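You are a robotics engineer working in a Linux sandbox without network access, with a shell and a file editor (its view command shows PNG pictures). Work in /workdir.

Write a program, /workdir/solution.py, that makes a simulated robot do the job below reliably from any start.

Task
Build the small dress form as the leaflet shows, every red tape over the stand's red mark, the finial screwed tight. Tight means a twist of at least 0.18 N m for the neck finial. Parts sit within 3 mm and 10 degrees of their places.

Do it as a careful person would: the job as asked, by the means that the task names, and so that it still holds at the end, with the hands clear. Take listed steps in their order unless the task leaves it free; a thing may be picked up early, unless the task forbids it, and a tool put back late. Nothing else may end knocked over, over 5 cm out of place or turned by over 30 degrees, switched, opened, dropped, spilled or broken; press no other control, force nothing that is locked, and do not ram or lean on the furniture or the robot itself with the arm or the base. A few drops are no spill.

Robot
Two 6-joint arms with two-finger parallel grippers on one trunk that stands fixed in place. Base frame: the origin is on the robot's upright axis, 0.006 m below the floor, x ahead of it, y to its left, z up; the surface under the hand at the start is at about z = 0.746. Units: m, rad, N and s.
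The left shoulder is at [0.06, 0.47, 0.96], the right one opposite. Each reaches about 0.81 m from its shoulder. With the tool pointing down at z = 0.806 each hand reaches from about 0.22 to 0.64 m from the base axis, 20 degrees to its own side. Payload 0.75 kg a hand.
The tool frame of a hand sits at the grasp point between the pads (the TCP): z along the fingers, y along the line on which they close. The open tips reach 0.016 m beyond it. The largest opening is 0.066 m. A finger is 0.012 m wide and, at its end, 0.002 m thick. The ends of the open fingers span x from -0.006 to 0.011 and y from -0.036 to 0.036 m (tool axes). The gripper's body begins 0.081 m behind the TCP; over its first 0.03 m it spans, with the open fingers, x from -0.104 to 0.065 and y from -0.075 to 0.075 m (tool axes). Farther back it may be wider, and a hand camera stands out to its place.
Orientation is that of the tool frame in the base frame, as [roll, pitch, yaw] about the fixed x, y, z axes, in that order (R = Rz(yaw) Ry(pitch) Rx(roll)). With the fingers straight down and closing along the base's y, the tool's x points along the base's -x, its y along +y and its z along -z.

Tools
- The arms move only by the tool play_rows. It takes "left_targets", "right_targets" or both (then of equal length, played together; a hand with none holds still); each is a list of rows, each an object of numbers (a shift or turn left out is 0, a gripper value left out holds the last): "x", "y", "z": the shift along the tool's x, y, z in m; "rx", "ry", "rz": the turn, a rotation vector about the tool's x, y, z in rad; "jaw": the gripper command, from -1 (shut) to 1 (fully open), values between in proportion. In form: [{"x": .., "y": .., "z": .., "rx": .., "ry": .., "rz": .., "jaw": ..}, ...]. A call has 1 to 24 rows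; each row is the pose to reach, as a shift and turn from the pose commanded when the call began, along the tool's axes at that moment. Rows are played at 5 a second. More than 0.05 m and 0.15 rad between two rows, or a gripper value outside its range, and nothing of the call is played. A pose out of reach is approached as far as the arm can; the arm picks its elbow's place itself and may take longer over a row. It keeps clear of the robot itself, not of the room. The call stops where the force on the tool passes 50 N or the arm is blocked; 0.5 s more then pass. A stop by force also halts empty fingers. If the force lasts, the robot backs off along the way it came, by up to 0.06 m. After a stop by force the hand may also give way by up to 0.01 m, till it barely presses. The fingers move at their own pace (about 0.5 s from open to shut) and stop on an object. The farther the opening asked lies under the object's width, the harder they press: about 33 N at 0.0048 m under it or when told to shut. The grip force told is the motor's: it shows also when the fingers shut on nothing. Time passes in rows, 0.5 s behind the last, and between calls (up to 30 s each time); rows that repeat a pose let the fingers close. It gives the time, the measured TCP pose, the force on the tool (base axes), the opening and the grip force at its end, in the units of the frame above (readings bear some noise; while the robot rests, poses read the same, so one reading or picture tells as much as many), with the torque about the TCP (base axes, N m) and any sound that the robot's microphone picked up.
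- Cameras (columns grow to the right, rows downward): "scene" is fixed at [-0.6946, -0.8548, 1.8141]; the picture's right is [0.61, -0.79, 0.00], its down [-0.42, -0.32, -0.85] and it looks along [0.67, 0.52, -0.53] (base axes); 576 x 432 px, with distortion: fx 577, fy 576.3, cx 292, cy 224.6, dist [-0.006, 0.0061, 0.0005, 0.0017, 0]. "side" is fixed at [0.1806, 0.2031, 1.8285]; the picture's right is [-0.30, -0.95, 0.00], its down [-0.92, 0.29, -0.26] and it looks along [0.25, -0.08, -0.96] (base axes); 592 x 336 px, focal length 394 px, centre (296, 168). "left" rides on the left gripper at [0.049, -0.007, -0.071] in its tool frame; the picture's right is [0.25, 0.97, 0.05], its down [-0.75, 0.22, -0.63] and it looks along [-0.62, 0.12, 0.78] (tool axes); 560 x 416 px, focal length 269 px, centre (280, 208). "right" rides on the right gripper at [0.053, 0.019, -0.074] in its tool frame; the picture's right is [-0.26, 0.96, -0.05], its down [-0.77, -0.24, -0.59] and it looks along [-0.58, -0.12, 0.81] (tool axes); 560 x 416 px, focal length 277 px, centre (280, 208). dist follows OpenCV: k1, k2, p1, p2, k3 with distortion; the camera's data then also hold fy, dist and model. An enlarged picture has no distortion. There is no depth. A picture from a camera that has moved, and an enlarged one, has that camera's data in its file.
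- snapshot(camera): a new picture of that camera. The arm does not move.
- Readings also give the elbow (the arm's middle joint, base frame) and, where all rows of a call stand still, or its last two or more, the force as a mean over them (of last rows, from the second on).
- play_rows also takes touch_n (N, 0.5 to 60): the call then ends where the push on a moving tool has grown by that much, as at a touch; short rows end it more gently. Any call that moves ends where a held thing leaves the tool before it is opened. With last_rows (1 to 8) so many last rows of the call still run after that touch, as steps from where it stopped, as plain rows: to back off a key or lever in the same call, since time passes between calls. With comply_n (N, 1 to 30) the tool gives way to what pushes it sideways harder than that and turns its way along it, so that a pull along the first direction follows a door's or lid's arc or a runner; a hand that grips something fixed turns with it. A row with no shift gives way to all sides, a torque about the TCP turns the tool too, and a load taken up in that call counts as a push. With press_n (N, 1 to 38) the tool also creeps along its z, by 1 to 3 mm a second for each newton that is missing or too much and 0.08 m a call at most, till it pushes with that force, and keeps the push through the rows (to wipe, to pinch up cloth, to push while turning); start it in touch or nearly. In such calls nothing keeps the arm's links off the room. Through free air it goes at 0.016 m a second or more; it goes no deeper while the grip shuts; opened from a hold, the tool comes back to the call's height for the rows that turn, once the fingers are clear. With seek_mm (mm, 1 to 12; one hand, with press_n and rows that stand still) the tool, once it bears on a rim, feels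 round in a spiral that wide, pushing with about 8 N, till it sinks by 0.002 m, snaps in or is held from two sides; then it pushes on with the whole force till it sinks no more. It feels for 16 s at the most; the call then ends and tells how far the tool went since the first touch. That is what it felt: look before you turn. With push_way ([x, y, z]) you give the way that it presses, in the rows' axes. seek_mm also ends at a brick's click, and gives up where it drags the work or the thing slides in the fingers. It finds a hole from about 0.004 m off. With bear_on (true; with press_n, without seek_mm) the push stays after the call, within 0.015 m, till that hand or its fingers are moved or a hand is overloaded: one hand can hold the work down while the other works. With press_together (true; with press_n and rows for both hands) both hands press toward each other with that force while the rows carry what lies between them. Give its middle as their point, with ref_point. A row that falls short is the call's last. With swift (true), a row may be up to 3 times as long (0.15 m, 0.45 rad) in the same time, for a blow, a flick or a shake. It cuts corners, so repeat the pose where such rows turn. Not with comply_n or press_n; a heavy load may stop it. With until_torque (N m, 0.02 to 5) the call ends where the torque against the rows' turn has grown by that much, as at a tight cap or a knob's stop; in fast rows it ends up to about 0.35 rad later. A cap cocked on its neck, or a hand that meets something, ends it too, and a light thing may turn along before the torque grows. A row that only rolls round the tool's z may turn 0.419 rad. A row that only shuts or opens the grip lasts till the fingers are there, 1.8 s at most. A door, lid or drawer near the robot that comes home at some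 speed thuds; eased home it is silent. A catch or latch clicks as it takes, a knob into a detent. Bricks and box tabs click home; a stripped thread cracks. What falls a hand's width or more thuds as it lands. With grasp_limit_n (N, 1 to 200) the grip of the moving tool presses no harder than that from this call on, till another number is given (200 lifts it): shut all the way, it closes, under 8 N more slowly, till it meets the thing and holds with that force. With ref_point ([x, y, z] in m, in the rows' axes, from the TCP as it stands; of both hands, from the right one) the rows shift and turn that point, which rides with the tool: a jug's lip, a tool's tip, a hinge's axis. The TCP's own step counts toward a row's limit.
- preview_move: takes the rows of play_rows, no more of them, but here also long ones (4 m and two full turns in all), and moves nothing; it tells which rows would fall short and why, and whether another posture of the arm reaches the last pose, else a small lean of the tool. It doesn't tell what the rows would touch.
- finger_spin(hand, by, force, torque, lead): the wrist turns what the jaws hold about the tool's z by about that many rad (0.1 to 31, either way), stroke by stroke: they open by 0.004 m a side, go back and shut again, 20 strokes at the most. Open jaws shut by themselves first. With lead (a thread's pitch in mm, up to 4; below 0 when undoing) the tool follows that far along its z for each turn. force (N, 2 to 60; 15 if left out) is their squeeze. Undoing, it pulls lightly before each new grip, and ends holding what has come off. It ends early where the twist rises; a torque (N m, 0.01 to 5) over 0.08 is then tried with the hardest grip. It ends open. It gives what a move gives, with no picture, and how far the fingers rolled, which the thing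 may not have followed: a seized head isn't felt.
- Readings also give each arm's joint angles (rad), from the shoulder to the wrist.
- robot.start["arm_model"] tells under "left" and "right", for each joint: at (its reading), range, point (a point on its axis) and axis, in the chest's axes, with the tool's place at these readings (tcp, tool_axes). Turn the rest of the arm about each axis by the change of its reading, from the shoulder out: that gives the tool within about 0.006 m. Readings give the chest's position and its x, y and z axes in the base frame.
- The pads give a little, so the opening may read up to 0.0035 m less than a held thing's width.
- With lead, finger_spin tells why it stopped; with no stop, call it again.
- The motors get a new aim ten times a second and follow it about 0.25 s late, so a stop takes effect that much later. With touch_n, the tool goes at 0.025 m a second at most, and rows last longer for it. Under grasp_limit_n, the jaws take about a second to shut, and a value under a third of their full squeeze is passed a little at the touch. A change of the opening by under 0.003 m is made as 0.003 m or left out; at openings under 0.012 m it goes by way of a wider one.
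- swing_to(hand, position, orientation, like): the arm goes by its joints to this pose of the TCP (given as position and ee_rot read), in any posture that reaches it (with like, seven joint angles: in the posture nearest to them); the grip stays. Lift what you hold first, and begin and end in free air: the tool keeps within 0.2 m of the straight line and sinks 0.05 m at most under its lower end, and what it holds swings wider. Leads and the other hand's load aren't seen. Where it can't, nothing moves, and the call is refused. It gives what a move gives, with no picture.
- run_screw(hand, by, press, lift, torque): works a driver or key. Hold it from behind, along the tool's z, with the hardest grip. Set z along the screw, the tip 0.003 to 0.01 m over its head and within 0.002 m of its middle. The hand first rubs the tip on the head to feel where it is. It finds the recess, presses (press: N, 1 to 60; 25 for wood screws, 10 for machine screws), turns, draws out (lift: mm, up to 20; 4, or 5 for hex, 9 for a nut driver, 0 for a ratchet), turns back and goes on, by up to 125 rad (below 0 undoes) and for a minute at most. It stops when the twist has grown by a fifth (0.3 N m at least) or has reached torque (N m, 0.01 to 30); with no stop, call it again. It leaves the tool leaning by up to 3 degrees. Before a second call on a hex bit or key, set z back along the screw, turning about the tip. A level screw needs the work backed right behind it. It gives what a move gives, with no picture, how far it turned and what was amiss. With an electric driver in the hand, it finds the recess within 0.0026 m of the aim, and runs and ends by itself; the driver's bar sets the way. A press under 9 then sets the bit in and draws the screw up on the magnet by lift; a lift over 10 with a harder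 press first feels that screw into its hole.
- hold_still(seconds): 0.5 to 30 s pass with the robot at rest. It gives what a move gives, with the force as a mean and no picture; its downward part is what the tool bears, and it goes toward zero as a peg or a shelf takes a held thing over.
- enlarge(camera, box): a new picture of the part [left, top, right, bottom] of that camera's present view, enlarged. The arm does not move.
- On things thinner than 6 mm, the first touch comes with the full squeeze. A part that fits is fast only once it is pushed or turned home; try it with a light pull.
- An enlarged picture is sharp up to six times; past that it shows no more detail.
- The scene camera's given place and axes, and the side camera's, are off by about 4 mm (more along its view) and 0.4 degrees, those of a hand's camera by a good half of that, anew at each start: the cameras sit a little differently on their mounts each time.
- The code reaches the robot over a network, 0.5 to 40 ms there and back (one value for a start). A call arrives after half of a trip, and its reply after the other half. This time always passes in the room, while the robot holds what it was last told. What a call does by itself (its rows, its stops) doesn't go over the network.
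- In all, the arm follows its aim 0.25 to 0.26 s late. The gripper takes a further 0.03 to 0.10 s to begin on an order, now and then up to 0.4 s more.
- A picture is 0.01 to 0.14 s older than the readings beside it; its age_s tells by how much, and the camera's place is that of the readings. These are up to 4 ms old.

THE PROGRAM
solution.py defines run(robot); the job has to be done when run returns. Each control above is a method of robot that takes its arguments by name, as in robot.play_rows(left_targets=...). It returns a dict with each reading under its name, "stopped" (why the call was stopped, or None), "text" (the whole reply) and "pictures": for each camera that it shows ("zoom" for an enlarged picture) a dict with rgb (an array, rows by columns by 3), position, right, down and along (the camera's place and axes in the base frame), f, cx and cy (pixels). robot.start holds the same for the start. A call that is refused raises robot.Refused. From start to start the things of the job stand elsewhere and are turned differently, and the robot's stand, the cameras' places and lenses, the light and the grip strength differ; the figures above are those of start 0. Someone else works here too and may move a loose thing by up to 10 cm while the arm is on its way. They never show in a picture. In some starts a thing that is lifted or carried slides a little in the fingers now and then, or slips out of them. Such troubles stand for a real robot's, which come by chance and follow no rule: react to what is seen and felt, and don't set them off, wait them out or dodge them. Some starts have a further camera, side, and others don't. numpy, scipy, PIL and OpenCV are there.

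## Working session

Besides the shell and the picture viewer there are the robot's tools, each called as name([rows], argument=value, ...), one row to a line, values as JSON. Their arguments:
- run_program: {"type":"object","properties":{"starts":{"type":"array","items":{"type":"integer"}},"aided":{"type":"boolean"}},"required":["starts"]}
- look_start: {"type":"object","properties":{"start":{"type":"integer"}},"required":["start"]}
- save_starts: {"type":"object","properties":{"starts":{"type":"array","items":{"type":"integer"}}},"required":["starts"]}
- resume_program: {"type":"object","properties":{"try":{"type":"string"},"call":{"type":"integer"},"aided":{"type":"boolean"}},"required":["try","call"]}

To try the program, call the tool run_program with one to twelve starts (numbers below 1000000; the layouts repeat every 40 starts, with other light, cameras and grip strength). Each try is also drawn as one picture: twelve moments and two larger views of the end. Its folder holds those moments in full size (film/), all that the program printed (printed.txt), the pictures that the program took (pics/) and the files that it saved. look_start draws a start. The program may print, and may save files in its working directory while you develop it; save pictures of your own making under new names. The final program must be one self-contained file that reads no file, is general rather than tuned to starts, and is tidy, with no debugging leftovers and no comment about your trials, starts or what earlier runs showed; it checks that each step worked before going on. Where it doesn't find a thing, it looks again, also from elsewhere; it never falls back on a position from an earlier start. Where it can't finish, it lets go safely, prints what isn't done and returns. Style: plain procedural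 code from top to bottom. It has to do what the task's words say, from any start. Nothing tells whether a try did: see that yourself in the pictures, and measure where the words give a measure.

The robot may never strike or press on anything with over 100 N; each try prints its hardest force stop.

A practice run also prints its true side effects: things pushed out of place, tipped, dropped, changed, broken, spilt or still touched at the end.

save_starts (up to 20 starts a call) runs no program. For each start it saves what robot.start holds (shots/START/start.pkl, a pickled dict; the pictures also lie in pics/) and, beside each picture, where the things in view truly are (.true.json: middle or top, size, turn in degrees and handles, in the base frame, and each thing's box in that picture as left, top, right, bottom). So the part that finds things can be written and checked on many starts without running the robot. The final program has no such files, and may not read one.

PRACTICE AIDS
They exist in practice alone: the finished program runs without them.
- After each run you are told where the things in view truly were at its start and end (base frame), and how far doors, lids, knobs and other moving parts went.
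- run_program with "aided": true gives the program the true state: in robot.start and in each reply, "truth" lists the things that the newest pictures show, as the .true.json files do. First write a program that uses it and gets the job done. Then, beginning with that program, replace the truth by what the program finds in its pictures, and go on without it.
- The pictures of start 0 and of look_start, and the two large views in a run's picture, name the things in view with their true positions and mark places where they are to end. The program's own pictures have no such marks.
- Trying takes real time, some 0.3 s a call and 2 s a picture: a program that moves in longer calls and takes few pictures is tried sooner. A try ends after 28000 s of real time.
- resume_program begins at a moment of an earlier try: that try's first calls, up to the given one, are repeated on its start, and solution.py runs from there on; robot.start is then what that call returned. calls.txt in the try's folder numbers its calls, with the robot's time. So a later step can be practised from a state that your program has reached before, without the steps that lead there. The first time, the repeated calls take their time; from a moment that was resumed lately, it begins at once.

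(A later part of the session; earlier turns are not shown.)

```bash
cd /workdir && cat src/80_do.py src/88_job.py
```

```text
# ---------------------------------------------------------------- handling the parts

def see_in_hand(job, hand, name, T):
    """Where a part that should be at T, between the fingers, is seen to be; None if it isn't there."""
    view = look(job, hand, carry(T, UP * MESH[name]["height"] / 2), 0.015 + 1.2 * MESH[name]["radius"])
    scale, tool = job["model"][SCALE], tool_pose(job, hand)
    view.update(hidden=np.zeros_like(view["hidden"]), fingers=(tool, opening(job, hand)))
    fits = [(0.03, fit_shape(view, name, T, scale, STILL_FIT, 0.7)), (0, fit_shape(view, name, T, scale, CLOSE_FIT, 3))]
    if not any(fit and fit["score"] > 0.9 for _, fit in fits):
        swings = tool @ pose(rot_y(np.linspace(-0.48, 0.48, 13)), np.zeros(3)) @ inverse(tool)
        guesses = [(name, swing @ spun(T, turn)) for swing in swings for turn in (-0.12, 0, 0.12)]
        starts = search_shapes(view, guesses, scale, 0.01, np.exp(np.arange(-3, 4) * 0.04))[:5]
        fits += [(-0.04, fit_shape(view, name, P, scale, CLOSE_FIT, 2)) for _, _, P in starts]
    fits = [(fit["score"] + bonus, fit["T"]) for bonus, fit in fits if fit and fit["score"] > 0.5]
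    return max(fits, key=lambda fit: fit[0], default=(0, None))[1]


def check_grip(job, hand):
    """Measures how the part sits in the fingers now."""
    name = job["held"][hand][0]
    T = see_in_hand(job, hand, name, held_pose(job, hand))
    if T is not None:
        job["held"][hand] = (name, inverse(tool_pose(job, hand)) @ T)


def back_off(job, hand, distance=APPROACH):
    go_straight(job, hand, backed(tool_pose(job, hand), distance), free=False)
    set_jaws(job, hand, FULL_OPENING)


def reach_in(job, hand, name, tool):
    """Brings the open fingers round a thing, along their own direction. False if they don't get there."""
    go_straight(job, hand, backed(tool, 0.05), jaws=jaws_for(name))
    settle(job, hand, backed(tool, 0.05), 0.0012)
    return go_straight(job, hand, tool, 0.008) and settle(job, hand, tool, 0.0012)


def take(job, hand, name, tool):
    """Goes to the part, looks once more from close by, grips it and lifts it."""
    grip = inverse(job["places"][name]) @ tool
    travel(job, hand, backed(tool, APPROACH))
    if confirm(job, hand, name) is False:
        lose(job, name, tool[:3, 3])
    tool = job["places"][name] @ grip
    T = see_in_hand(job, hand, name, job["places"][name]) if reach_in(job, hand, name, tool) else None
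    if T is None:
        back_off(job, hand)
        lose(job, name, tool[:3, 3])
    job["held"][hand] = (name, inverse(tool_pose(job, hand)) @ T)
    del job["places"][name]
    set_jaws(job, hand, 0)
    go_straight(job, hand, raised(tool, LIFT))
    check_grip(job, hand)


def release(job, hand, name):
    """Stops pushing and opens the fingers."""
    go_straight(job, hand, tool_pose(job, hand), free=False)
    job["held"][hand] = None
    set_jaws(job, hand, jaws_for(name))


def note_move(job, name, T):
    """Takes in that the robot has put a thing at T."""
    job["places"][name] = on_table(job, T)
    job["moves"][name] += 1
    job["votes"][name] = 0.5 * (abs(wrap(circle(144) - yaw_of(T))) < 0.5)


def set_down(job, hand):
    """Stands the held part on a free spot of the table."""
    name, place = job["held"][hand][0], choose_stopover(job, hand)
    travel(job, hand, tool_for(job, hand, raised(place, LIFT)))
    check_grip(job, hand)
    go_straight(job, hand, tool_for(job, hand, raised(place, 0.01)))
    go_straight(job, hand, tool_for(job, hand, raised(place, -0.003)), 0.003, free=False)
    T = held_pose(job, hand)
    release(job, hand, name)
    note_move(job, name, T)
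    back_off(job, hand)
    if confirm(job, hand, name) is False:
        lose(job, name, T[:3, 3])


def clear_space(job, space, names):
    """Puts these parts somewhere outside the space, which is given as upright cylinders."""
    job["kept_free"] = space
    for name in sorted(names):
        choice = choose_grip(job, name)
        if choice is None:
            raise Setback(f"the {name} cannot be put aside")
        take(job, choice[0], name, choice[1])
        set_down(job, choice[0])
    job["kept_free"] = []


def pick_up(job, name):
    """Takes the part whose turn it is; where there is no room for that, puts its nearest neighbour aside."""
    choice, place = choose_grip(job, name), job["places"][name]
    if choice is None:
        others = sorted(set(job["places"]) - {name, "stand"}, key=lambda other: norm(job["places"][other][:3, 3] - place[:3, 3]))
        for other in others:
            if choose_grip(dict(job, places={n: T for n, T in job["places"].items() if n != other}), name):
                return clear_space(job, [(*job["places"][n][:2, 3], 0.1, 1.0) for n in (name, other, "stand")], [other])
        raise Setback(f"the {name} cannot be brought to the rod")
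    hand, tool = choice
    if job["measured"] != hand and np.isfinite(rod_effort(job, hand, name, (inverse(place) @ tool)[None]).min()):
        measure_stand(job, hand)
    return take(job, hand, name, tool)


def slide_stand(job):
    """Slides the stand, held low on its rod, to where the hands can reach all of the rod."""
    hand, hold, goal, space, hindering = choose_slide(job)
    clear_space(job, space, hindering)
    measure_stand(job, hand)
    approach_stand(job, hand, backed(hold, APPROACH))
    if not reach_in(job, hand, "stand", job["places"]["stand"] @ hold):
        back_off(job, hand)
        raise Setback("the fingers don't get round the rod")
    set_jaws(job, hand, 0)
    job["measured"] = None
    if opening(job, hand) < 0.003:
        raise Setback("the fingers have missed the rod")
    way = joints_for(job, hand, np.array(steps_between(job["places"]["stand"], goal, 0.005, 0.04)) @ hold)
    follow(job, hand, way, free=False)
    follow(job, hand, np.linspace(way[-1], way[-1] + np.clip(way[-1] - joints(job, hand), -0.04, 0.04), 4), free=False)
    T = tool_pose(job, hand) @ inverse(hold)
    release(job, hand, "stand")
    note_move(job, "stand", T)
    back_off(job, hand)
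    measure_stand(job, hand)


# ---------------------------------------------------------------- putting the parts on the rod

def approach_stand(job, hand, offset):
    """Takes the tool to a pose given in the stand's frame, and checks that the stand is still there."""
    before = job["places"]["stand"]
    travel(job, hand, before @ offset)
    if stand_has_moved(job, hand):
        job["lost"]["stand"] = before[:3, 3]
        measure_stand(job, hand)
        if norm(job["places"]["stand"][:3, 3] - before[:3, 3]) > 0.005:
            raise Setback("the stand has been moved")
        travel(job, hand, job["places"]["stand"] @ offset)


def hover_over_rod(job, hand):
    """Brings the held part over the rod's tip. Gives the pose in which it is to be seated."""
    name, held = job["held"][hand]
    if job["measured"] != hand:
        measure_stand(job, hand)
    goals = spins(name, seat(job, name))
    cost = rod_effort(job, hand, name, inverse(held)[None])[:, 0]
    if name == "finial":
        cost += abs(joints_for(job, hand, tool_for(job, hand, goals))[:, 5] - SIDE[hand] * STROKE / 2)
    if np.isinf(cost.min()):
        raise Setback(f"the {name} cannot be put on in this grip")
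    on_stand = inverse(job["places"]["stand"]) @ goals[cost.argmin()]
    approach_stand(job, hand, tool_for(job, hand, raised(on_stand, rod_above(job, name) + HOVER)))
    check_grip(job, hand)
    if np.isinf(rod_effort(job, hand, name, inverse(job["held"][hand][1])[None])[cost.argmin(), 0]):
        raise Setback(f"the {name} has slid too far in the fingers")
    neck = look_for(job, hand, "neck", seat(job, "neck"), 0.25)[1] if name == "finial" else None
    error = carry(neck["T"] - seat(job, "neck"), UP * MESH["neck"]["height"]) if neck else 0
    return shifted(job["places"]["stand"] @ on_stand, error)


def lower(job, hand, goal, height, step):
    """Aims the held part at a height over its goal. Gives the height to which it gets."""
    go_straight(job, hand, tool_for(job, hand, raised(goal, height)), step, free=False)
    return held_pose(job, hand)[2, 3] - goal[2, 3]


def withdraw(job, hand, goal, why):
    """Lifts the held part off the rod again and breaks the step off."""
    lower(job, hand, goal, rod_above(job, job["held"][hand][0]) + HOVER, 0.006)
    raise Setback(why)


def enter_tip(job, hand, goal):
    """Dips the held part round the expected place of the rod's tip till it sinks on. Gives the goal that goes with that."""
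    name, heights = job["held"][hand][0], []
    top = rod_above(job, name)
    for height in (0.014, 0.008):
        go_straight(job, hand, tool_for(job, hand, raised(goal, top + height)), 0.005)
    job["measured"] = None
    for aim in shifted(goal, np.array(PECKS)):
        check_grip(job, hand)
        settle(job, hand, tool_for(job, hand, raised(aim, top + 0.004)), 0.0009)
        heights.append(lower(job, hand, aim, top - 0.008, 0.0015))
        if heights[-1] < top - 0.0024 or name == "finial" and heights[-1] < max(heights) - 0.0014:
            return aim
        lower(job, hand, aim, top + 0.005, 0.003)
    return withdraw(job, hand, goal, "the rod's tip is not found")


def thread_on(job, hand):
    """Brings the held block down the rod onto its seat and lets it go."""
    name = job["held"][hand][0]
    goal, top = enter_tip(job, hand, hover_over_rod(job, hand)), rod_above(job, name)
    for height in np.arange(top - 0.022, 0, -0.045):
        if lower(job, hand, goal, height, 0.002 if height > top - 0.03 else 0.006) > height + 0.008:
            withdraw(job, hand, goal, f"the {name} sticks on the rod")
    if abs(lower(job, hand, goal, -0.007, 0.004)) > 0.0025:
        check_grip(job, hand)
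        if abs(lower(job, hand, goal, -0.009, 0.004)) > 0.004:
            withdraw(job, hand, goal, f"the {name} does not come to rest on its seat")
    release(job, hand, name)
    back_off(job, hand, APPROACH / 2 if name == "neck" else APPROACH)
    job["mounted"].append(name)
    if not is_seated(job, hand, name):
        lose(job, name, goal[:3, 3])


def regrip_finial(job, hand, finial):
    """Opens the fingers, turns the hand back and shuts it on the finial's middle again. Gives the finial's pose."""
    grip = raised(grips(job, "finial")[np.argmax(np.sin(GRIP_DIPS))], 0.0015)
    release(job, hand, "finial")
    back = STROKE / 2 - SIDE[hand] * joints(job, hand)[5]
    finial = pose(rot_z(yaw_of(tool_pose(job, hand) @ inverse(grip)) + back), finial[:3, 3])
    follow(job, hand, joints_for(job, hand, spun(finial, np.linspace(-back, 0, 22)) @ grip))
    fit = look_for(job, hand, "finial", finial)[1]
    if fit:
        finial = shifted(finial, carry(fit["T"] - finial, 0.015 * UP))
    settle(job, hand, finial @ grip, 0.0011)
    set_jaws(job, hand, 0)
    if opening(job, hand) < 0.018:
        back_off(job, hand, APPROACH / 2)
        lose(job, "finial", finial[:3, 3])
    return finial


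def turn_finial(job, hand, finial, step, free):
    """Turns the gripped finial clockwise by one stroke, in small steps where it resists. Gives the twists felt beyond `free`."""
    grip, angle, felt = inverse(finial) @ tool_pose(job, hand), 0.0, np.zeros(2)
    while angle < STROKE and felt[-3:].mean() < TIGHT and (felt > 0.6 * TIGHT).sum() < 8:
        last, angle = angle, min(angle + (step if felt[-1] < 0.045 and felt[-2] < 0.08 else 0.05), STROKE)
        way = raised(spun(finial, -np.linspace(last, angle, int((angle - last) / 0.14) + 2)[1:]), -0.003) @ grip
        if not follow(job, hand, joints_for(job, hand, way), free=False, until_torque=TIGHT):
            angle = STROKE
        felt = np.r_[felt, job["readings"][hand + "_torque"][2] - free]
    return felt[2:]


def screw_on(job, hand):
    """Sets the held finial on the stud and turns it till it is tight. Where the pads slip, a little less twist will do."""
    goal = enter_tip(job, hand, hover_over_rod(job, hand))
    job["mounted"].append("finial")
    finial, running, hard_strokes, tight = pose(goal[:3, :3], held_pose(job, hand)[:3, 3]), [0.035] * 3, 0, False
    for _ in range(30):
        free, far = np.median(running), finial[2, 3] > goal[2, 3] + 0.0022
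        felt = turn_finial(job, hand, finial, STROKE if far else 0.2, free)
        most = np.convolve(felt, np.ones(3) / 3).max()
        running += list(free + felt[far | (felt < 0.07)])
        tight = most >= TIGHT - 0.01 * min(hard_strokes, 3)
        hard_strokes += most > 0.6 * TIGHT
        if tight or hard_strokes > 6:
            break
        finial = regrip_finial(job, hand, finial)
    release(job, hand, "finial")
    back_off(job, hand, APPROACH / 2)
    if not tight or not is_seated(job, hand, "finial"):
        raise RuntimeError("the finial is not screwed down tight")


# ---------------------------------------------------------------- the job

def new_job(robot):
    """All that is known of the robot and the work; the steps keep it up to date."""
    start = robot.start
    return dict(
        robot=robot, readings=start, random=np.random.default_rng(0), lens={hand: start["pictures"][hand] for hand in HANDS},
        mount={hand: inverse(read_pose(start, hand)) @ picture_pose(start["pictures"][hand]) for hand in HANDS},
        aim={hand: read_pose(start, hand) for hand in HANDS}, trim=dict.fromkeys(HANDS, np.zeros(6)),
        way=dict.fromkeys(HANDS, np.zeros(6)), held=dict.fromkeys(HANDS),
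        model=PRIOR.copy(), calibrated=False, sightings=[], views=[], viewpoints=[], tint={},
        room=np.ones(MAP_CELLS) * (CELL * np.arange(MAP_CELLS[2]) - TALLEST_THING), kept_free=[],
        places={}, lost={}, moves=dict.fromkeys(THINGS, 0), votes={}, measured=None, mounted=[], setbacks=0, slides=0)


def next_step(job):
    """Does the one step that the state of things calls for."""
    name = ORDER[len(job["mounted"])]
    hand = next((hand for hand in HANDS if job["held"][hand]), None)
    unsure = [thing for thing in job["places"] if not way_round_known(job, thing)]
    if job["lost"]:
        return find(job, next(iter(job["lost"])))
    if unsure:
        return make_sure_of(job, unsure[0])
    must_slide = len(job["mounted"]) < 2 and job["slides"] < 4 and not stand_is_handy(job)
    if hand is None:
        job["slides"] += must_slide
        return slide_stand(job) if must_slide else pick_up(job, name)
    if must_slide or job["held"][hand][0] != name or np.isinf(rod_effort(job, hand, name, inverse(job["held"][hand][1])[None]).min()):
        return set_down(job, hand)
    return screw_on(job, hand) if name == "finial" else thread_on(job, hand)


def build(job):
    """Goes on step by step till all parts are on, beginning anew from how things are after each setback."""
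    for _ in range(150):
        count = len(job["mounted"])
        if count == len(ORDER):
            return
        try:
            for hand in HANDS:
                if not job["held"][hand] and opening(job, hand) < FULL_OPENING - 0.005:
                    set_jaws(job, hand, FULL_OPENING)
            next_step(job)
            job["setbacks"] *= len(job["mounted"]) == count
        except Setback as setback:
            job["setbacks"], job["kept_free"] = job["setbacks"] + 1, []
            if job["setbacks"] > 9:
                raise
    raise RuntimeError("the work gets no further")


def clear_hands(job):
    """Sets down whatever is held, and folds both arms away."""
    for hand in sorted(HANDS, key=lambda hand: -norm(joints(job, hand) - HOME)):
        if job["held"][hand]:
            set_down(job, hand)
        park(job, hand)


def run(robot):
    job = new_job(robot)
    try:
        for hand in HANDS:
            rise(job, hand)
        clear_hands(job)
        survey(job)
        build(job)
        print("The dress form is built and its finial is tight.")
    except (Setback, RuntimeError, robot.Refused) as trouble:
        print(f"Not done: {trouble}. Not on the stand: {', '.join(ORDER[len(job['mounted']):]) or 'nothing'}.")
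    try:
        clear_hands(job)
    except (Setback, robot.Refused) as trouble:
        print(f"The hands are not clear: {trouble}.")
```

```bash
cd /workdir && cat src/55_map.py src/60_move.py src/70_plan.py
```

```text
# ---------------------------------------------------------------- what is in the way

def cell_centres():
    return MAP_CORNER + CELL * np.indices(MAP_CELLS[:2]).transpose(1, 2, 0)


def sample_map(grid, points):
    return ndimage.map_coordinates(grid, np.moveaxis((points[..., :2] - MAP_CORNER) / CELL, -1, 0), order=1, mode="nearest")


def shows(view, mask, points):
    uv, depth = project(view, points)
    return (depth > 0.02) & inside(view, uv) & lookup(mask, uv)


def table_axes(bare):
    """Unit vectors toward the table's back and along it, from the run of its borders."""
    smooth = ndimage.gaussian_filter(ndimage.binary_fill_holes(bare).astype(float), 3)
    slope = (ndimage.sobel(smooth, 0) + 1j * ndimage.sobel(smooth, 1)) * (cell_centres()[..., 0] > DECK_FRONT + 0.08)
    angles = np.radians(np.arange(-45, 45))
    angle = max(angles, key=lambda a: (abs(slope) * np.exp(12 * (np.cos(4 * (np.angle(slope) - a)) - 1))).sum())
    return rot_z(angle)[:2, :2].T


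def build_map(job):
    """Takes for free only the space through which a camera has seen a bare top, and keeps the distance to the rest."""
    z, xy = job["model"][TABLE], cell_centres()
    views = [dict(view, T=camera_pose(job, view["hand"], view["q"])) for view in job["views"]]
    ground = np.dstack([xy, np.full(xy.shape[:2], z)])
    bare = np.any([shows(view, view["bare"], ground) for view in views], 0)
    for name, T in job["places"].items():
        for x, y, radius, _ in posts(job, name, T):
            bare |= norm(xy - [x, y]) < radius + 0.012
    labels, _ = ndimage.label(ndimage.binary_opening(ndimage.binary_closing(bare, np.ones((3, 3))), iterations=2))
    bare = labels == 1 + np.bincount(labels.ravel())[1:].argmax()
    back, along = table_axes(bare)
    depth, width = xy @ back, xy @ along
    before, behind = depth < depth[bare].min() + 0.025, depth > depth[bare].max() + 0.01
    beside = ~before & ~behind & (width < width[bare].min() + 0.02) & (width > width[bare].min() - 0.4)
    clear = bare | before
    for view in views:
        zone = (sample_map(beside * 1.0, on_level(view, pixel_grid(view), z)) > 0.5) & ~view["hidden"] & (view["rgb"][..., 1] > 80)
        if zone.sum() > 8000:
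            view["bare"] = view["bare"] | like_tint(view, common_tints(tint(view)[zone & ~view["bare"]])[0]) & zone
            clear |= shows(view, view["bare"], ground) & beside
    clear = ndimage.binary_closing(clear, np.ones((3, 3))) | (xy[..., 0] < DECK_FRONT + 0.03)
    heights = CELL * np.arange(MAP_CELLS[2])
    solid = ~clear[..., None] & (heights < TALLEST_THING)
    cells = np.argwhere(solid)
    points = np.r_[MAP_CORNER, z] + CELL * cells
    solid[tuple(cells[np.any([shows(view, view["bare"], points) for view in views], 0)].T)] = False
    labels, _ = ndimage.label(solid)
    solid &= np.isin(labels, labels[..., 0])
    solid |= behind[..., None] | (xy[..., :1] < DECK_FRONT) & (z + heights < DECK_TOP)
    for hand in HANDS:
        solid |= (norm(xy - SHOULDER[hand][:2]) < 0.065)[..., None] & (z + heights < SHOULDER[hand][2] + 0.03)
    job["room"] = (ndimage.distance_transform_edt(~solid) - ndimage.distance_transform_edt(solid) - 0.5 + solid) * CELL
    job["table"] = ndimage.distance_transform_edt(bare & (xy[..., 0] > DECK_FRONT)) * CELL


def part_balls(job, name):
    """Balls that cover a part, in its own frame."""
    mesh = MESH[name]
    across = mesh["rows"][:, 2:].max()
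    spread = max(mesh["radius"] - across, 0)
    balls = [(x, 0, z * mesh["height"], across + 0.002) for x in {-spread, spread} for z in (0.25, 0.75)]
    return np.array(balls) * job["model"][SCALE]


def seat(job, name):
    return raised(job["places"]["stand"], SEAT[name] * job["model"][SCALE])


def standing(job):
    """The poses of the things on the table and on the rod."""
    return {**job["places"], **{name: seat(job, name) for name in job["mounted"] if "stand" in job["places"]}}


def posts(job, name, T):
    """Upright cylinders (x, y, radius, top) that cover a thing."""
    top = carry(T, MESH[name]["V"][:, ::9] * job["model"][SCALE])[..., 2].max()
    if name == "stand":
        return {(*T[:2, 3], MESH[name]["radius"] * job["model"][SCALE], T[2, 3] + 0.01), (*T[:2, 3], 0.006, top)}
    return {(*carry(T, ball[:3])[:2].round(4), ball[3] - 0.002, top) for ball in part_balls(job, name)}


def arm_balls(job, hand, q, jaws, load=None):
    """Centres and radii of balls that cover the arm, with its load (a part's name and its pose in the tool) last."""
    T, elbow, wrist, _ = links(hand, q + job["model"][OFFSETS[hand]])
    finger = FINGER_BALLS + [0, jaws / 2, 0, 0]
    balls = np.r_[HAND_BALLS, finger, finger * [1, -1, 1, 1]]
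    if load:
        held = part_balls(job, load[0])
        balls = np.r_[balls, np.c_[carry(load[1], held[:, :3]), held[:, 3]]]
    steps = np.linspace(0.15, 1, 7)[:, None]
    centres = np.concatenate([wrist[..., None, :] * (1 - steps) + elbow[..., None, :] * steps,
                              balls[:, :3] @ np.swapaxes(T[..., :3, :3], -1, -2) + T[..., None, :3, 3]], -2)
    return carry(foot_error(job, hand), centres), np.r_[np.full(len(steps), LINK_RADIUS), balls[:, 3]]


def post_gaps(centres, cylinders):
    gap = np.full(centres.shape[:-1], np.inf)
    for x, y, radius, top in cylinders:
        out, above = np.hypot(centres[..., 0] - x, centres[..., 1] - y) - radius, centres[..., 2] - top
        gap = np.minimum(gap, np.where((out > 0) & (above > 0), np.hypot(out, above), np.maximum(out, above)))
    return gap


def gaps(job, centres, skip=()):
    """Distance from each point to the nearest thing, the table's top left aside."""
    cylinders = [post for name, T in standing(job).items() if name not in skip for post in posts(job, name, T)]
    cylinders += [(*at[:2], 0.13, job["model"][TABLE] + 1.1 * MESH[name]["height"]) for name, at in job["lost"].items()]
    cells = np.moveaxis((centres - np.r_[MAP_CORNER, job["model"][TABLE]]) / CELL, -1, 0)
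    return np.minimum(ndimage.map_coordinates(job["room"], cells, order=1, mode="nearest"), post_gaps(centres, cylinders))


def ball_gaps(job, hand, q, jaws, load=None, skip=()):
    """How far each of the arm's balls keeps from the table and the things, and their radii."""
    centres, radii = arm_balls(job, hand, q, jaws, load)
    return np.minimum(gaps(job, centres, skip), centres[..., 2] - job["model"][TABLE]) - radii, radii


def slack(job, hand, q):
    """How far the arm, with what it holds, would keep from everything, for joint angles of any leading shape."""
    return ball_gaps(job, hand, q, opening(job, hand), job["held"][hand])[0].min(-1)


# ---------------------------------------------------------------- moving

def steps_between(A, B, shift, turn):
    twist = twist_between(A, B)
    count = int(max(norm(twist[:3]) / shift, norm(twist[3:]) / turn)) + 1
    return [nudged(A, twist * (k + 1) / count) for k in range(count)]


def lose(job, name, near):
    """Notes that a thing has to be searched for round a point, and breaks the present step off."""
    job["places"].pop(name, None)
    job["mounted"] = [other for other in job["mounted"] if other != name]
    job["lost"][name] = near
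    raise Setback(f"the {name} is not where it should be")


def play(job, hand, aims, jaws=None, **options):
    """Plays the aims as rows. False where the robot stopped short of them."""
    poses = [job["aim"][hand]]
    for aim in aims:
        poses += steps_between(poses[-1], aim, 0.048, 0.145)
    jaw = {} if jaws is None else {"jaw": float(np.clip(2 * jaws / FULL_OPENING - 1, -1, 1))}
    for part in np.array_split(poses[1:], (len(poses) + 22) // 24):
        rows = [dict(zip(("x", "y", "z", "rx", "ry", "rz"), twist_between(np.eye(4), step).tolist()), **jaw)
                for step in inverse(job["aim"][hand]) @ part]
        reply = job["readings"] = job["robot"].play_rows(**{hand + "_targets": rows}, **options)
        short = reply["stopped"] or any("out of reach" in key for key in reply)
        job["aim"][hand] = read_pose(reply, hand) if short else part[-1]
        if job["held"][hand] and opening(job, hand) < 0.011:
            (name, _), job["held"][hand] = job["held"][hand], None
            lose(job, name, tool_pose(job, hand)[:3, 3])
        if short:
            return False
    return True


def follow(job, hand, path, free=True, **options):
    """Leads the joints along a path. In free air, what they miss at its end trims the next move."""
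    aims, last = [], joints(job, hand)
    for q in path:
        T, elbow, wrist, _ = links(hand, q)
        reach = ((T[:3, 3] + elbow + wrist) / 3 - SHOULDER[hand])[:2] @ unit((wrist - SHOULDER[hand])[:2])
        way = job["way"][hand] = np.clip(job["way"][hand] + (q - last) / 0.0015, -1, 1)
        aims.append(forward(hand, q + job["trim"][hand] + np.array([1, reach]) @ (SAG + FRICTION * way)))
        last = q
    if not play(job, hand, aims + aims[-1:], **options):
        return False
    if free:
        job["trim"][hand] = np.clip(0.9 * job["trim"][hand] + 0.6 * (last - joints(job, hand)), -0.03, 0.03)
    return True


def go_straight(job, hand, T, step=0.012, **options):
    poses = np.array(steps_between(tool_pose(job, hand), T, step, 8 * step))
    return follow(job, hand, joints_for(job, hand, poses), **options)


def settle(job, hand, T, tolerance):
    """Creeps up on a pose close by till the readings agree with it."""
    for _ in range(8):
        miss = twist_between(tool_pose(job, hand), T)
        if norm(miss * [1, 1, 0.6, 0.04, 0.04, 0.04]) < tolerance:
            return True
        if not follow(job, hand, [joints_for(job, hand, T)]):
            return False
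    return norm(miss[:3]) < 3 * tolerance


def set_jaws(job, hand, width):
    play(job, hand, [job["aim"][hand]], jaws=width)


def joint_line(a, b, step):
    return np.linspace(a, b, int(norm((b - a) * LEVERS) / step) + 2)[1:]


def find_way(job, hand, goal):
    """Corners of a short way to the goal that keeps off everything, or None. Ways are checked only when they are the shortest."""
    ends = np.array([joints(job, hand), goal])
    tools = forward(hand, ends)
    stops = [backward(hand, raised(backed(tools, back), up)) for back in (0, 0.06, 0.14) for up in (0.03, 0.1, 0.2, 0.3)]
    spread = job["random"].normal(0, [0.5, 0.5, 0.4, 0.4, 0.4, 0.4], (100, 6)) - [0, 0.4, 0, 0, 0, 0]
    stops = np.concatenate(stops + [[HOME], np.linspace(*ends, 100) + spread])
    stops = np.r_[ends, stops[(joint_room(stops) > 0) & (slack(job, hand, stops) > 0.01)]]
    cost = norm((stops[:, None] - stops) * LEVERS) + 0.02
    at_ends, checked = slack(job, hand, ends) - 0.004, set()
    while True:
        length, before = dijkstra(cost, indices=1, return_predecessors=True)
        if np.isinf(length[0]):
            return None
        way = [0]
        while way[-1] != 1:
            way.append(before[way[-1]])
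        for a, b in sorted(set(zip(way, way[1:])) - checked):
            line = joint_line(stops[a], stops[b], 0.01)
            needed = np.minimum(0.025, (at_ends + 0.15 * norm((line[:, None] - ends) * LEVERS)).min(1))
            if (slack(job, hand, line) < needed).any():
                cost[a, b] = cost[b, a] = np.inf
                break
            checked.add((a, b))
        else:
            return stops[way]


def go(job, hand, goal):
    """Takes the arm to these joint angles, round whatever is in the way."""
    way = find_way(job, hand, goal)
    return way is not None and follow(job, hand, np.concatenate([joint_line(a, b, 0.024) for a, b in zip(way, way[1:])]))


def park(job, hand):
    """Folds the arm at its own side, with its camera on the table. The closing swing makes its aim known exactly."""
    if not go(job, hand, HOME) and not go(job, hand, HOME):
        raise Setback(f"the {hand} arm cannot fold away")
    aim = job["aim"][hand]
    job["readings"] = job["robot"].swing_to(hand=hand, position=aim[:3, 3].tolist(), like=np.insert(HOME, 2, 0).tolist(),
                                            orientation=Rotation.from_matrix(aim[:3, :3]).as_euler("xyz").tolist())


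def use(job, hand):
    """Gives the work space to this hand."""
    if norm((joints(job, OTHER[hand]) - HOME) * LEVERS) > 0.05:
        park(job, OTHER[hand])


def travel(job, hand, T):
    use(job, hand)
    if not go(job, hand, joints_for(job, hand, T)):
        raise Setback(f"the {hand} hand finds no free way")


def rise(job, hand):
    """Lifts the hand straight up above everything, leaning it outward where the arm needs that."""
    T = tool_pose(job, hand)
    outward = unit(np.cross(T[:3, 3] - SHOULDER[hand], UP))
    goals = np.array([nudged(T, np.r_[UP * (SURVEY_HEIGHT - 0.02 - T[2, 3]), outward * lean]) for lean in np.arange(0, 0.8, 0.05)])
    go_straight(job, hand, goals[np.argmax(joint_room(joints_for(job, hand, goals)) > 0)], 0.02, free=False, jaws=FULL_OPENING)


# ---------------------------------------------------------------- choosing hands and grips

def grips(job, name, skews=(0.0,)):
    """Tool poses, in the part's frame, that take it across its narrow side with the fingertips clear of its foot."""
    steep = np.sin(GRIP_DIPS) > 0.8
    reach_down = 0.016 * np.sin(GRIP_DIPS) + 0.0085 * abs(np.cos(GRIP_DIPS)) + 0.004
    back = np.where(steep, np.maximum(reach_down - GRIP_HEIGHT[name], 0) / np.sin(GRIP_DIPS), 0.005)
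    z = np.maximum(GRIP_HEIGHT[name], reach_down - back * np.sin(GRIP_DIPS))
    found = []
    for heading in np.add.outer(circle(LOOK_ALIKES[name]), (0.0,) if name in ROUND else skews).ravel():
        closing = rot_z(heading)[:, 1]
        across = MESH[name]["V"] @ closing * job["model"][SCALE]
        if np.ptp(across) < FULL_OPENING - 0.005:
            R = pointing(heading, GRIP_DIPS)
            found.append(backed(pose(R, closing * (across.max() + across.min()) / 2 + z[:, None] * UP - PAD_MIDDLE * R[..., 0]), back))
    return np.concatenate(found)


def jaws_for(name):
    return 0.052 if name in ROUND + ("neck", "stand") else FULL_OPENING


def effort(job, hand, name, tools, skip=()):
    """How awkward it is to pass through a list of tool poses (each of any leading shape); infinite if it can't be done."""
    q = joints_for(job, hand, np.stack(tools, -3))
    room = joint_room(q).min(-1)
    possible = (room > 0) & (abs(np.diff(q, axis=-2)).max((-1, -2)) < 0.8)
    cost = np.full(room.shape, np.inf)
    if possible.any():
        gap, radii = ball_gaps(job, hand, q[possible], jaws_for(name), skip={name, *skip} - {"stand"})
        ease = gap / (0.0015 + 0.25 * radii)
        crowded = np.where(ease.min((-1, -2)) > 1, 0.1 * np.exp(1 - np.maximum(ease, 1)).sum(-1).max(-1), np.inf)
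        cost[possible] = np.exp(-room[possible] / 0.1) + crowded
    return cost


def spins(name, places):
    """The poses that amount to the same for this part, along a new axis."""
    return spun(places[..., None, :, :], circle(24 if name in ROUND else 1))


def table_effort(job, hand, name, places, grip):
    """The effort to take or leave the part at places on the table, for each of its spins and each grip."""
    T = spins(name, places)[..., None, :, :] @ grip
    return effort(job, hand, name, [backed(T, APPROACH), backed(T, APPROACH / 2), T, raised(T, LIFT)])


def rod_above(job, name):
    """The length of rod that stands above the part's seat."""
    return (MESH["stand"]["height"] - SEAT[name]) * job["model"][SCALE]


def rod_effort(job, hand, name, grip):
    """The effort to bring the part down the rod and let it go, for each of its spins and each grip."""
    T = spins(name, seat(job, name))[:, None] @ grip
    way = [raised(T, height) for height in np.linspace(rod_above(job, name) + HOVER, 0, 6)]
    cost = effort(job, hand, name, way + [backed(T, APPROACH / 2)] + [backed(T, APPROACH)] * (name not in ORDER[-2:]))
    return np.where((grip[:, 2, 2] < -0.995) | (name != "finial"), cost, np.inf)


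def table_spots(job, margin):
    spots = cell_centres()[job["table"] > margin]
    return np.c_[spots, np.full(len(spots), job["model"][TABLE])]


def stopovers(job, name):
    """Free places where the part can be set down for a new grip, and the least effort from each to its seat."""
    radius, rng, grip = MESH[name]["radius"] * job["model"][SCALE], job["random"], grips(job, name)
    spots = table_spots(job, radius + 0.025)
    reach = np.array([norm((spots - SHOULDER[hand])[:, :2]) for hand in HANDS])
    free = np.minimum(gaps(job, spots + 0.008 * UP, (name,)), post_gaps(spots, job["kept_free"]))
    good = (free > radius + 0.015) & (reach.min(0) < 0.68) & (reach.min(0) > 0.25)
    spots = spots[good][np.argsort(reach.max(0)[good] + rng.uniform(0, 4, good.sum()))[:40]]
    places = pose(rot_z(circle(1 if name in ROUND else 12) + rng.uniform(0, 1, (len(spots), 1))), spots[:, None]).reshape(-1, 4, 4)
    at_place = np.hstack([table_effort(job, hand, name, places, grip).min(1) for hand in HANDS])
    from_grip = np.hstack([rod_effort(job, hand, name, grip).min(0) for hand in HANDS])
    for _ in range(3):
        from_place = NEW_GRIP + (at_place + from_grip).min(1)
        from_grip = np.minimum(from_grip, (at_place + from_place[:, None]).min(0, initial=np.inf))
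    crowded = np.exp((radius - gaps(job, places[:, :3, 3], (name,))) / 0.05)
    return places, np.minimum(from_place, 4) / 2 + 3 * crowded if job["kept_free"] else from_place


def choose_grip(job, name):
    """The hand and tool pose with which the part gets most easily to its seat, or out of the space to be kept free."""
    grip = grips(job, name, GRIP_SKEWS)
    skew = np.minimum(abs(grip[:, 0, 1]), abs(grip[:, 1, 1])) * (1 if name == "neck" else 3)
    taking = np.array([table_effort(job, hand, name, job["places"][name], grip) for hand in HANDS]) + skew
    taking += job["random"].uniform(0, 0.2, taking.shape) * job["setbacks"]
    cost = taking + np.array([rod_effort(job, hand, name, grip).min(0, keepdims=True) for hand in HANDS])
    if job["kept_free"]:
        cost[:] = np.inf
    if cost.min() > taking.min() + NEW_GRIP:
        places, onward = stopovers(job, name)
        for h, k in np.argwhere(taking.min(1) < np.sort(taking.min(1), None)[:17][-1]):
            leaving = table_effort(job, HANDS[h], name, places, grip[k:k + 1]).min((1, 2))
            cost[h, :, k] = np.minimum(cost[h, :, k], taking[h, :, k] + (leaving + onward).min(initial=np.inf))
    h, spin, k = np.unravel_index(cost.argmin(), cost.shape)
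    return (HANDS[h], spins(name, job["places"][name])[spin] @ grip[k]) if np.isfinite(cost.min()) else None


def choose_stopover(job, hand):
    """Where to set the held part down for a new grip."""
    name, held = job["held"][hand]
    places, onward = (np.concatenate(pair) for pair in zip(stopovers(job, name), stopovers(job, name)))
    cost = table_effort(job, hand, name, places, inverse(held)[None])[..., 0] + np.minimum(onward, 10)[:, None]
    if np.isinf(cost.min(initial=np.inf)):
        raise Setback(f"there is no room to set the {name} down")
    return spins(name, places)[np.unravel_index(cost.argmin(), cost.shape)]


# ---------------------------------------------------------------- choosing a place for the stand

def at_turn_of(job, name, stand):
    """The job as it would be at this part's turn with the stand at this pose, the other loose parts left aside."""
    return dict(job, places={"stand": stand}, mounted=list(ORDER[:ORDER.index(name)]))


def mounting_effort(job, stand, names):
    return sum(min(rod_effort(at_turn_of(job, name, stand), hand, name, grips(job, name)).min() for hand in HANDS) ** 2 for name in names)


def can_take(job, name, place):
    return any(table_effort(job, hand, name, place, grips(job, name, GRIP_SKEWS)).min() < np.inf for hand in HANDS)


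def shut_in(job, stand):
    """The parts that could not be taken with the stand at this pose."""
    return {name for name, T in job["places"].items() if name != "stand" and not can_take(at_turn_of(job, name, stand), name, T)}


def stand_is_handy(job):
    stand = job["places"]["stand"]
    return all(mounting_effort(job, stand, [name]) < 0.8 for name in ORDER[len(job["mounted"]):]) and not shut_in(job, stand)


def in_the_way(job, centres, radii):
    """The loose parts that these balls would touch."""
    return {name for name, T in job["places"].items() if name != "stand" and (post_gaps(centres, posts(job, name, T)) - radii).min() < 0.012}


def best_hold(job, way):
    """For the stand's poses along a slide: the effort, hand, hold low on the rod, and swept balls of the easiest way to do it."""
    height = SEAT[ORDER[len(job["mounted"])]] * job["model"][SCALE] + 0.022
    holds = backed(pose(pointing(circle(4)[:, None], GRIP_DIPS), height * UP), 0.005).reshape(-1, 4, 4)
    tools, options = list(way[:, None] @ holds), [(np.inf,)]
    for hand in HANDS:
        q = joints_for(job, hand, np.array([backed(tools[0], APPROACH)] + tools + [backed(tools[-1], APPROACH)]))
        cost = effort(dict(job, places={}), hand, "stand", tools)
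        for k in (0, -1) if np.isfinite(cost).any() else ():
            cost += effort(dict(job, places={"stand": way[k]}), hand, "stand", [backed(tools[k], d) for d in (APPROACH, APPROACH / 2, 0)]) / 2
        for k in np.flatnonzero(np.isfinite(cost)):
            balls = arm_balls(job, hand, q[:, k], jaws_for("stand"))
            options.append((cost[k] + NEW_GRIP * len(in_the_way(job, *balls)), hand, holds[k], balls))
    return min(options, key=lambda option: option[0])


def choose_slide(job):
    """A short slide after which all parts can be put on the stand: hand, hold, goal, the space it needs and the parts in that."""
    stand, radius = job["places"]["stand"], MESH["stand"]["radius"] * job["model"][SCALE]
    spots = np.r_[[stand[:3, 3]], job["random"].permutation(table_spots(job, radius + 0.015))]
    reach = np.min([norm((spots - SHOULDER[hand])[:, :2]) for hand in HANDS], 0)
    options = []
    for spot in spots[(reach < 0.53) & (norm(spots - stand[:3, 3]) < 0.1 + 1.5 * max(reach[0] - 0.48, 0))][:90]:
        line = np.linspace(stand[:3, 3], spot, 9)[1:]
        if (gaps(job, line + 0.008 * UP, THINGS) > radius + np.linspace(0, 0.02, 8)).all():
            cost = 4 * norm(spot - stand[:3, 3]) + NEW_GRIP * len(in_the_way(job, line, radius))
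            cost += 3 * mounting_effort(job, pose(stand[:3, :3], spot), ["finial"])
            options += [(cost + 0.5 * abs(turn), np.r_[spot - stand[:3, 3], 0, 0, turn]) for turn in np.radians(np.arange(-84, 85, 12))]
    movable, plans = {name for name in ORDER if name in job["places"] and can_take(job, name, job["places"][name])}, []
    for cost, twist in sorted(options, key=lambda option: option[0]):
        if len(plans) > 20 or cost >= min([np.inf] + [plan[0] for plan in plans]):
            break
        way = np.array([nudged(stand, share * twist) for share in np.linspace(0, 1, 9)])
        cost += 3 * mounting_effort(job, way[-1], ["hip"])
        holding, *hold = best_hold(job, way) if np.isfinite(cost) else (np.inf,)
        if hold:
            hand, hold, (centres, radii) = hold
            hindered = shut_in(job, way[-1])
            cost += holding + NEW_GRIP * len(hindered) + mounting_effort(job, way[-1], ORDER[len(job["mounted"]):-1])
            hindered |= in_the_way(job, centres, radii) | in_the_way(job, way[1:, :3, 3], radius)
            space = [(*T[:2, 3], radius + 0.04, 1.0) for T in way]
            space += [(*c[:2], r, 1.0) for step in centres for c, r in zip(step, radii) if c[2] - r < stand[2, 3] + 0.06]
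            plans += [(cost, hand, hold, way[-1], space, hindered)] * bool(np.isfinite(cost) and hindered <= movable)
    if not plans:
        raise Setback("no place can be found for the stand")
    return min(plans, key=lambda plan: plan[0])[1:]
```

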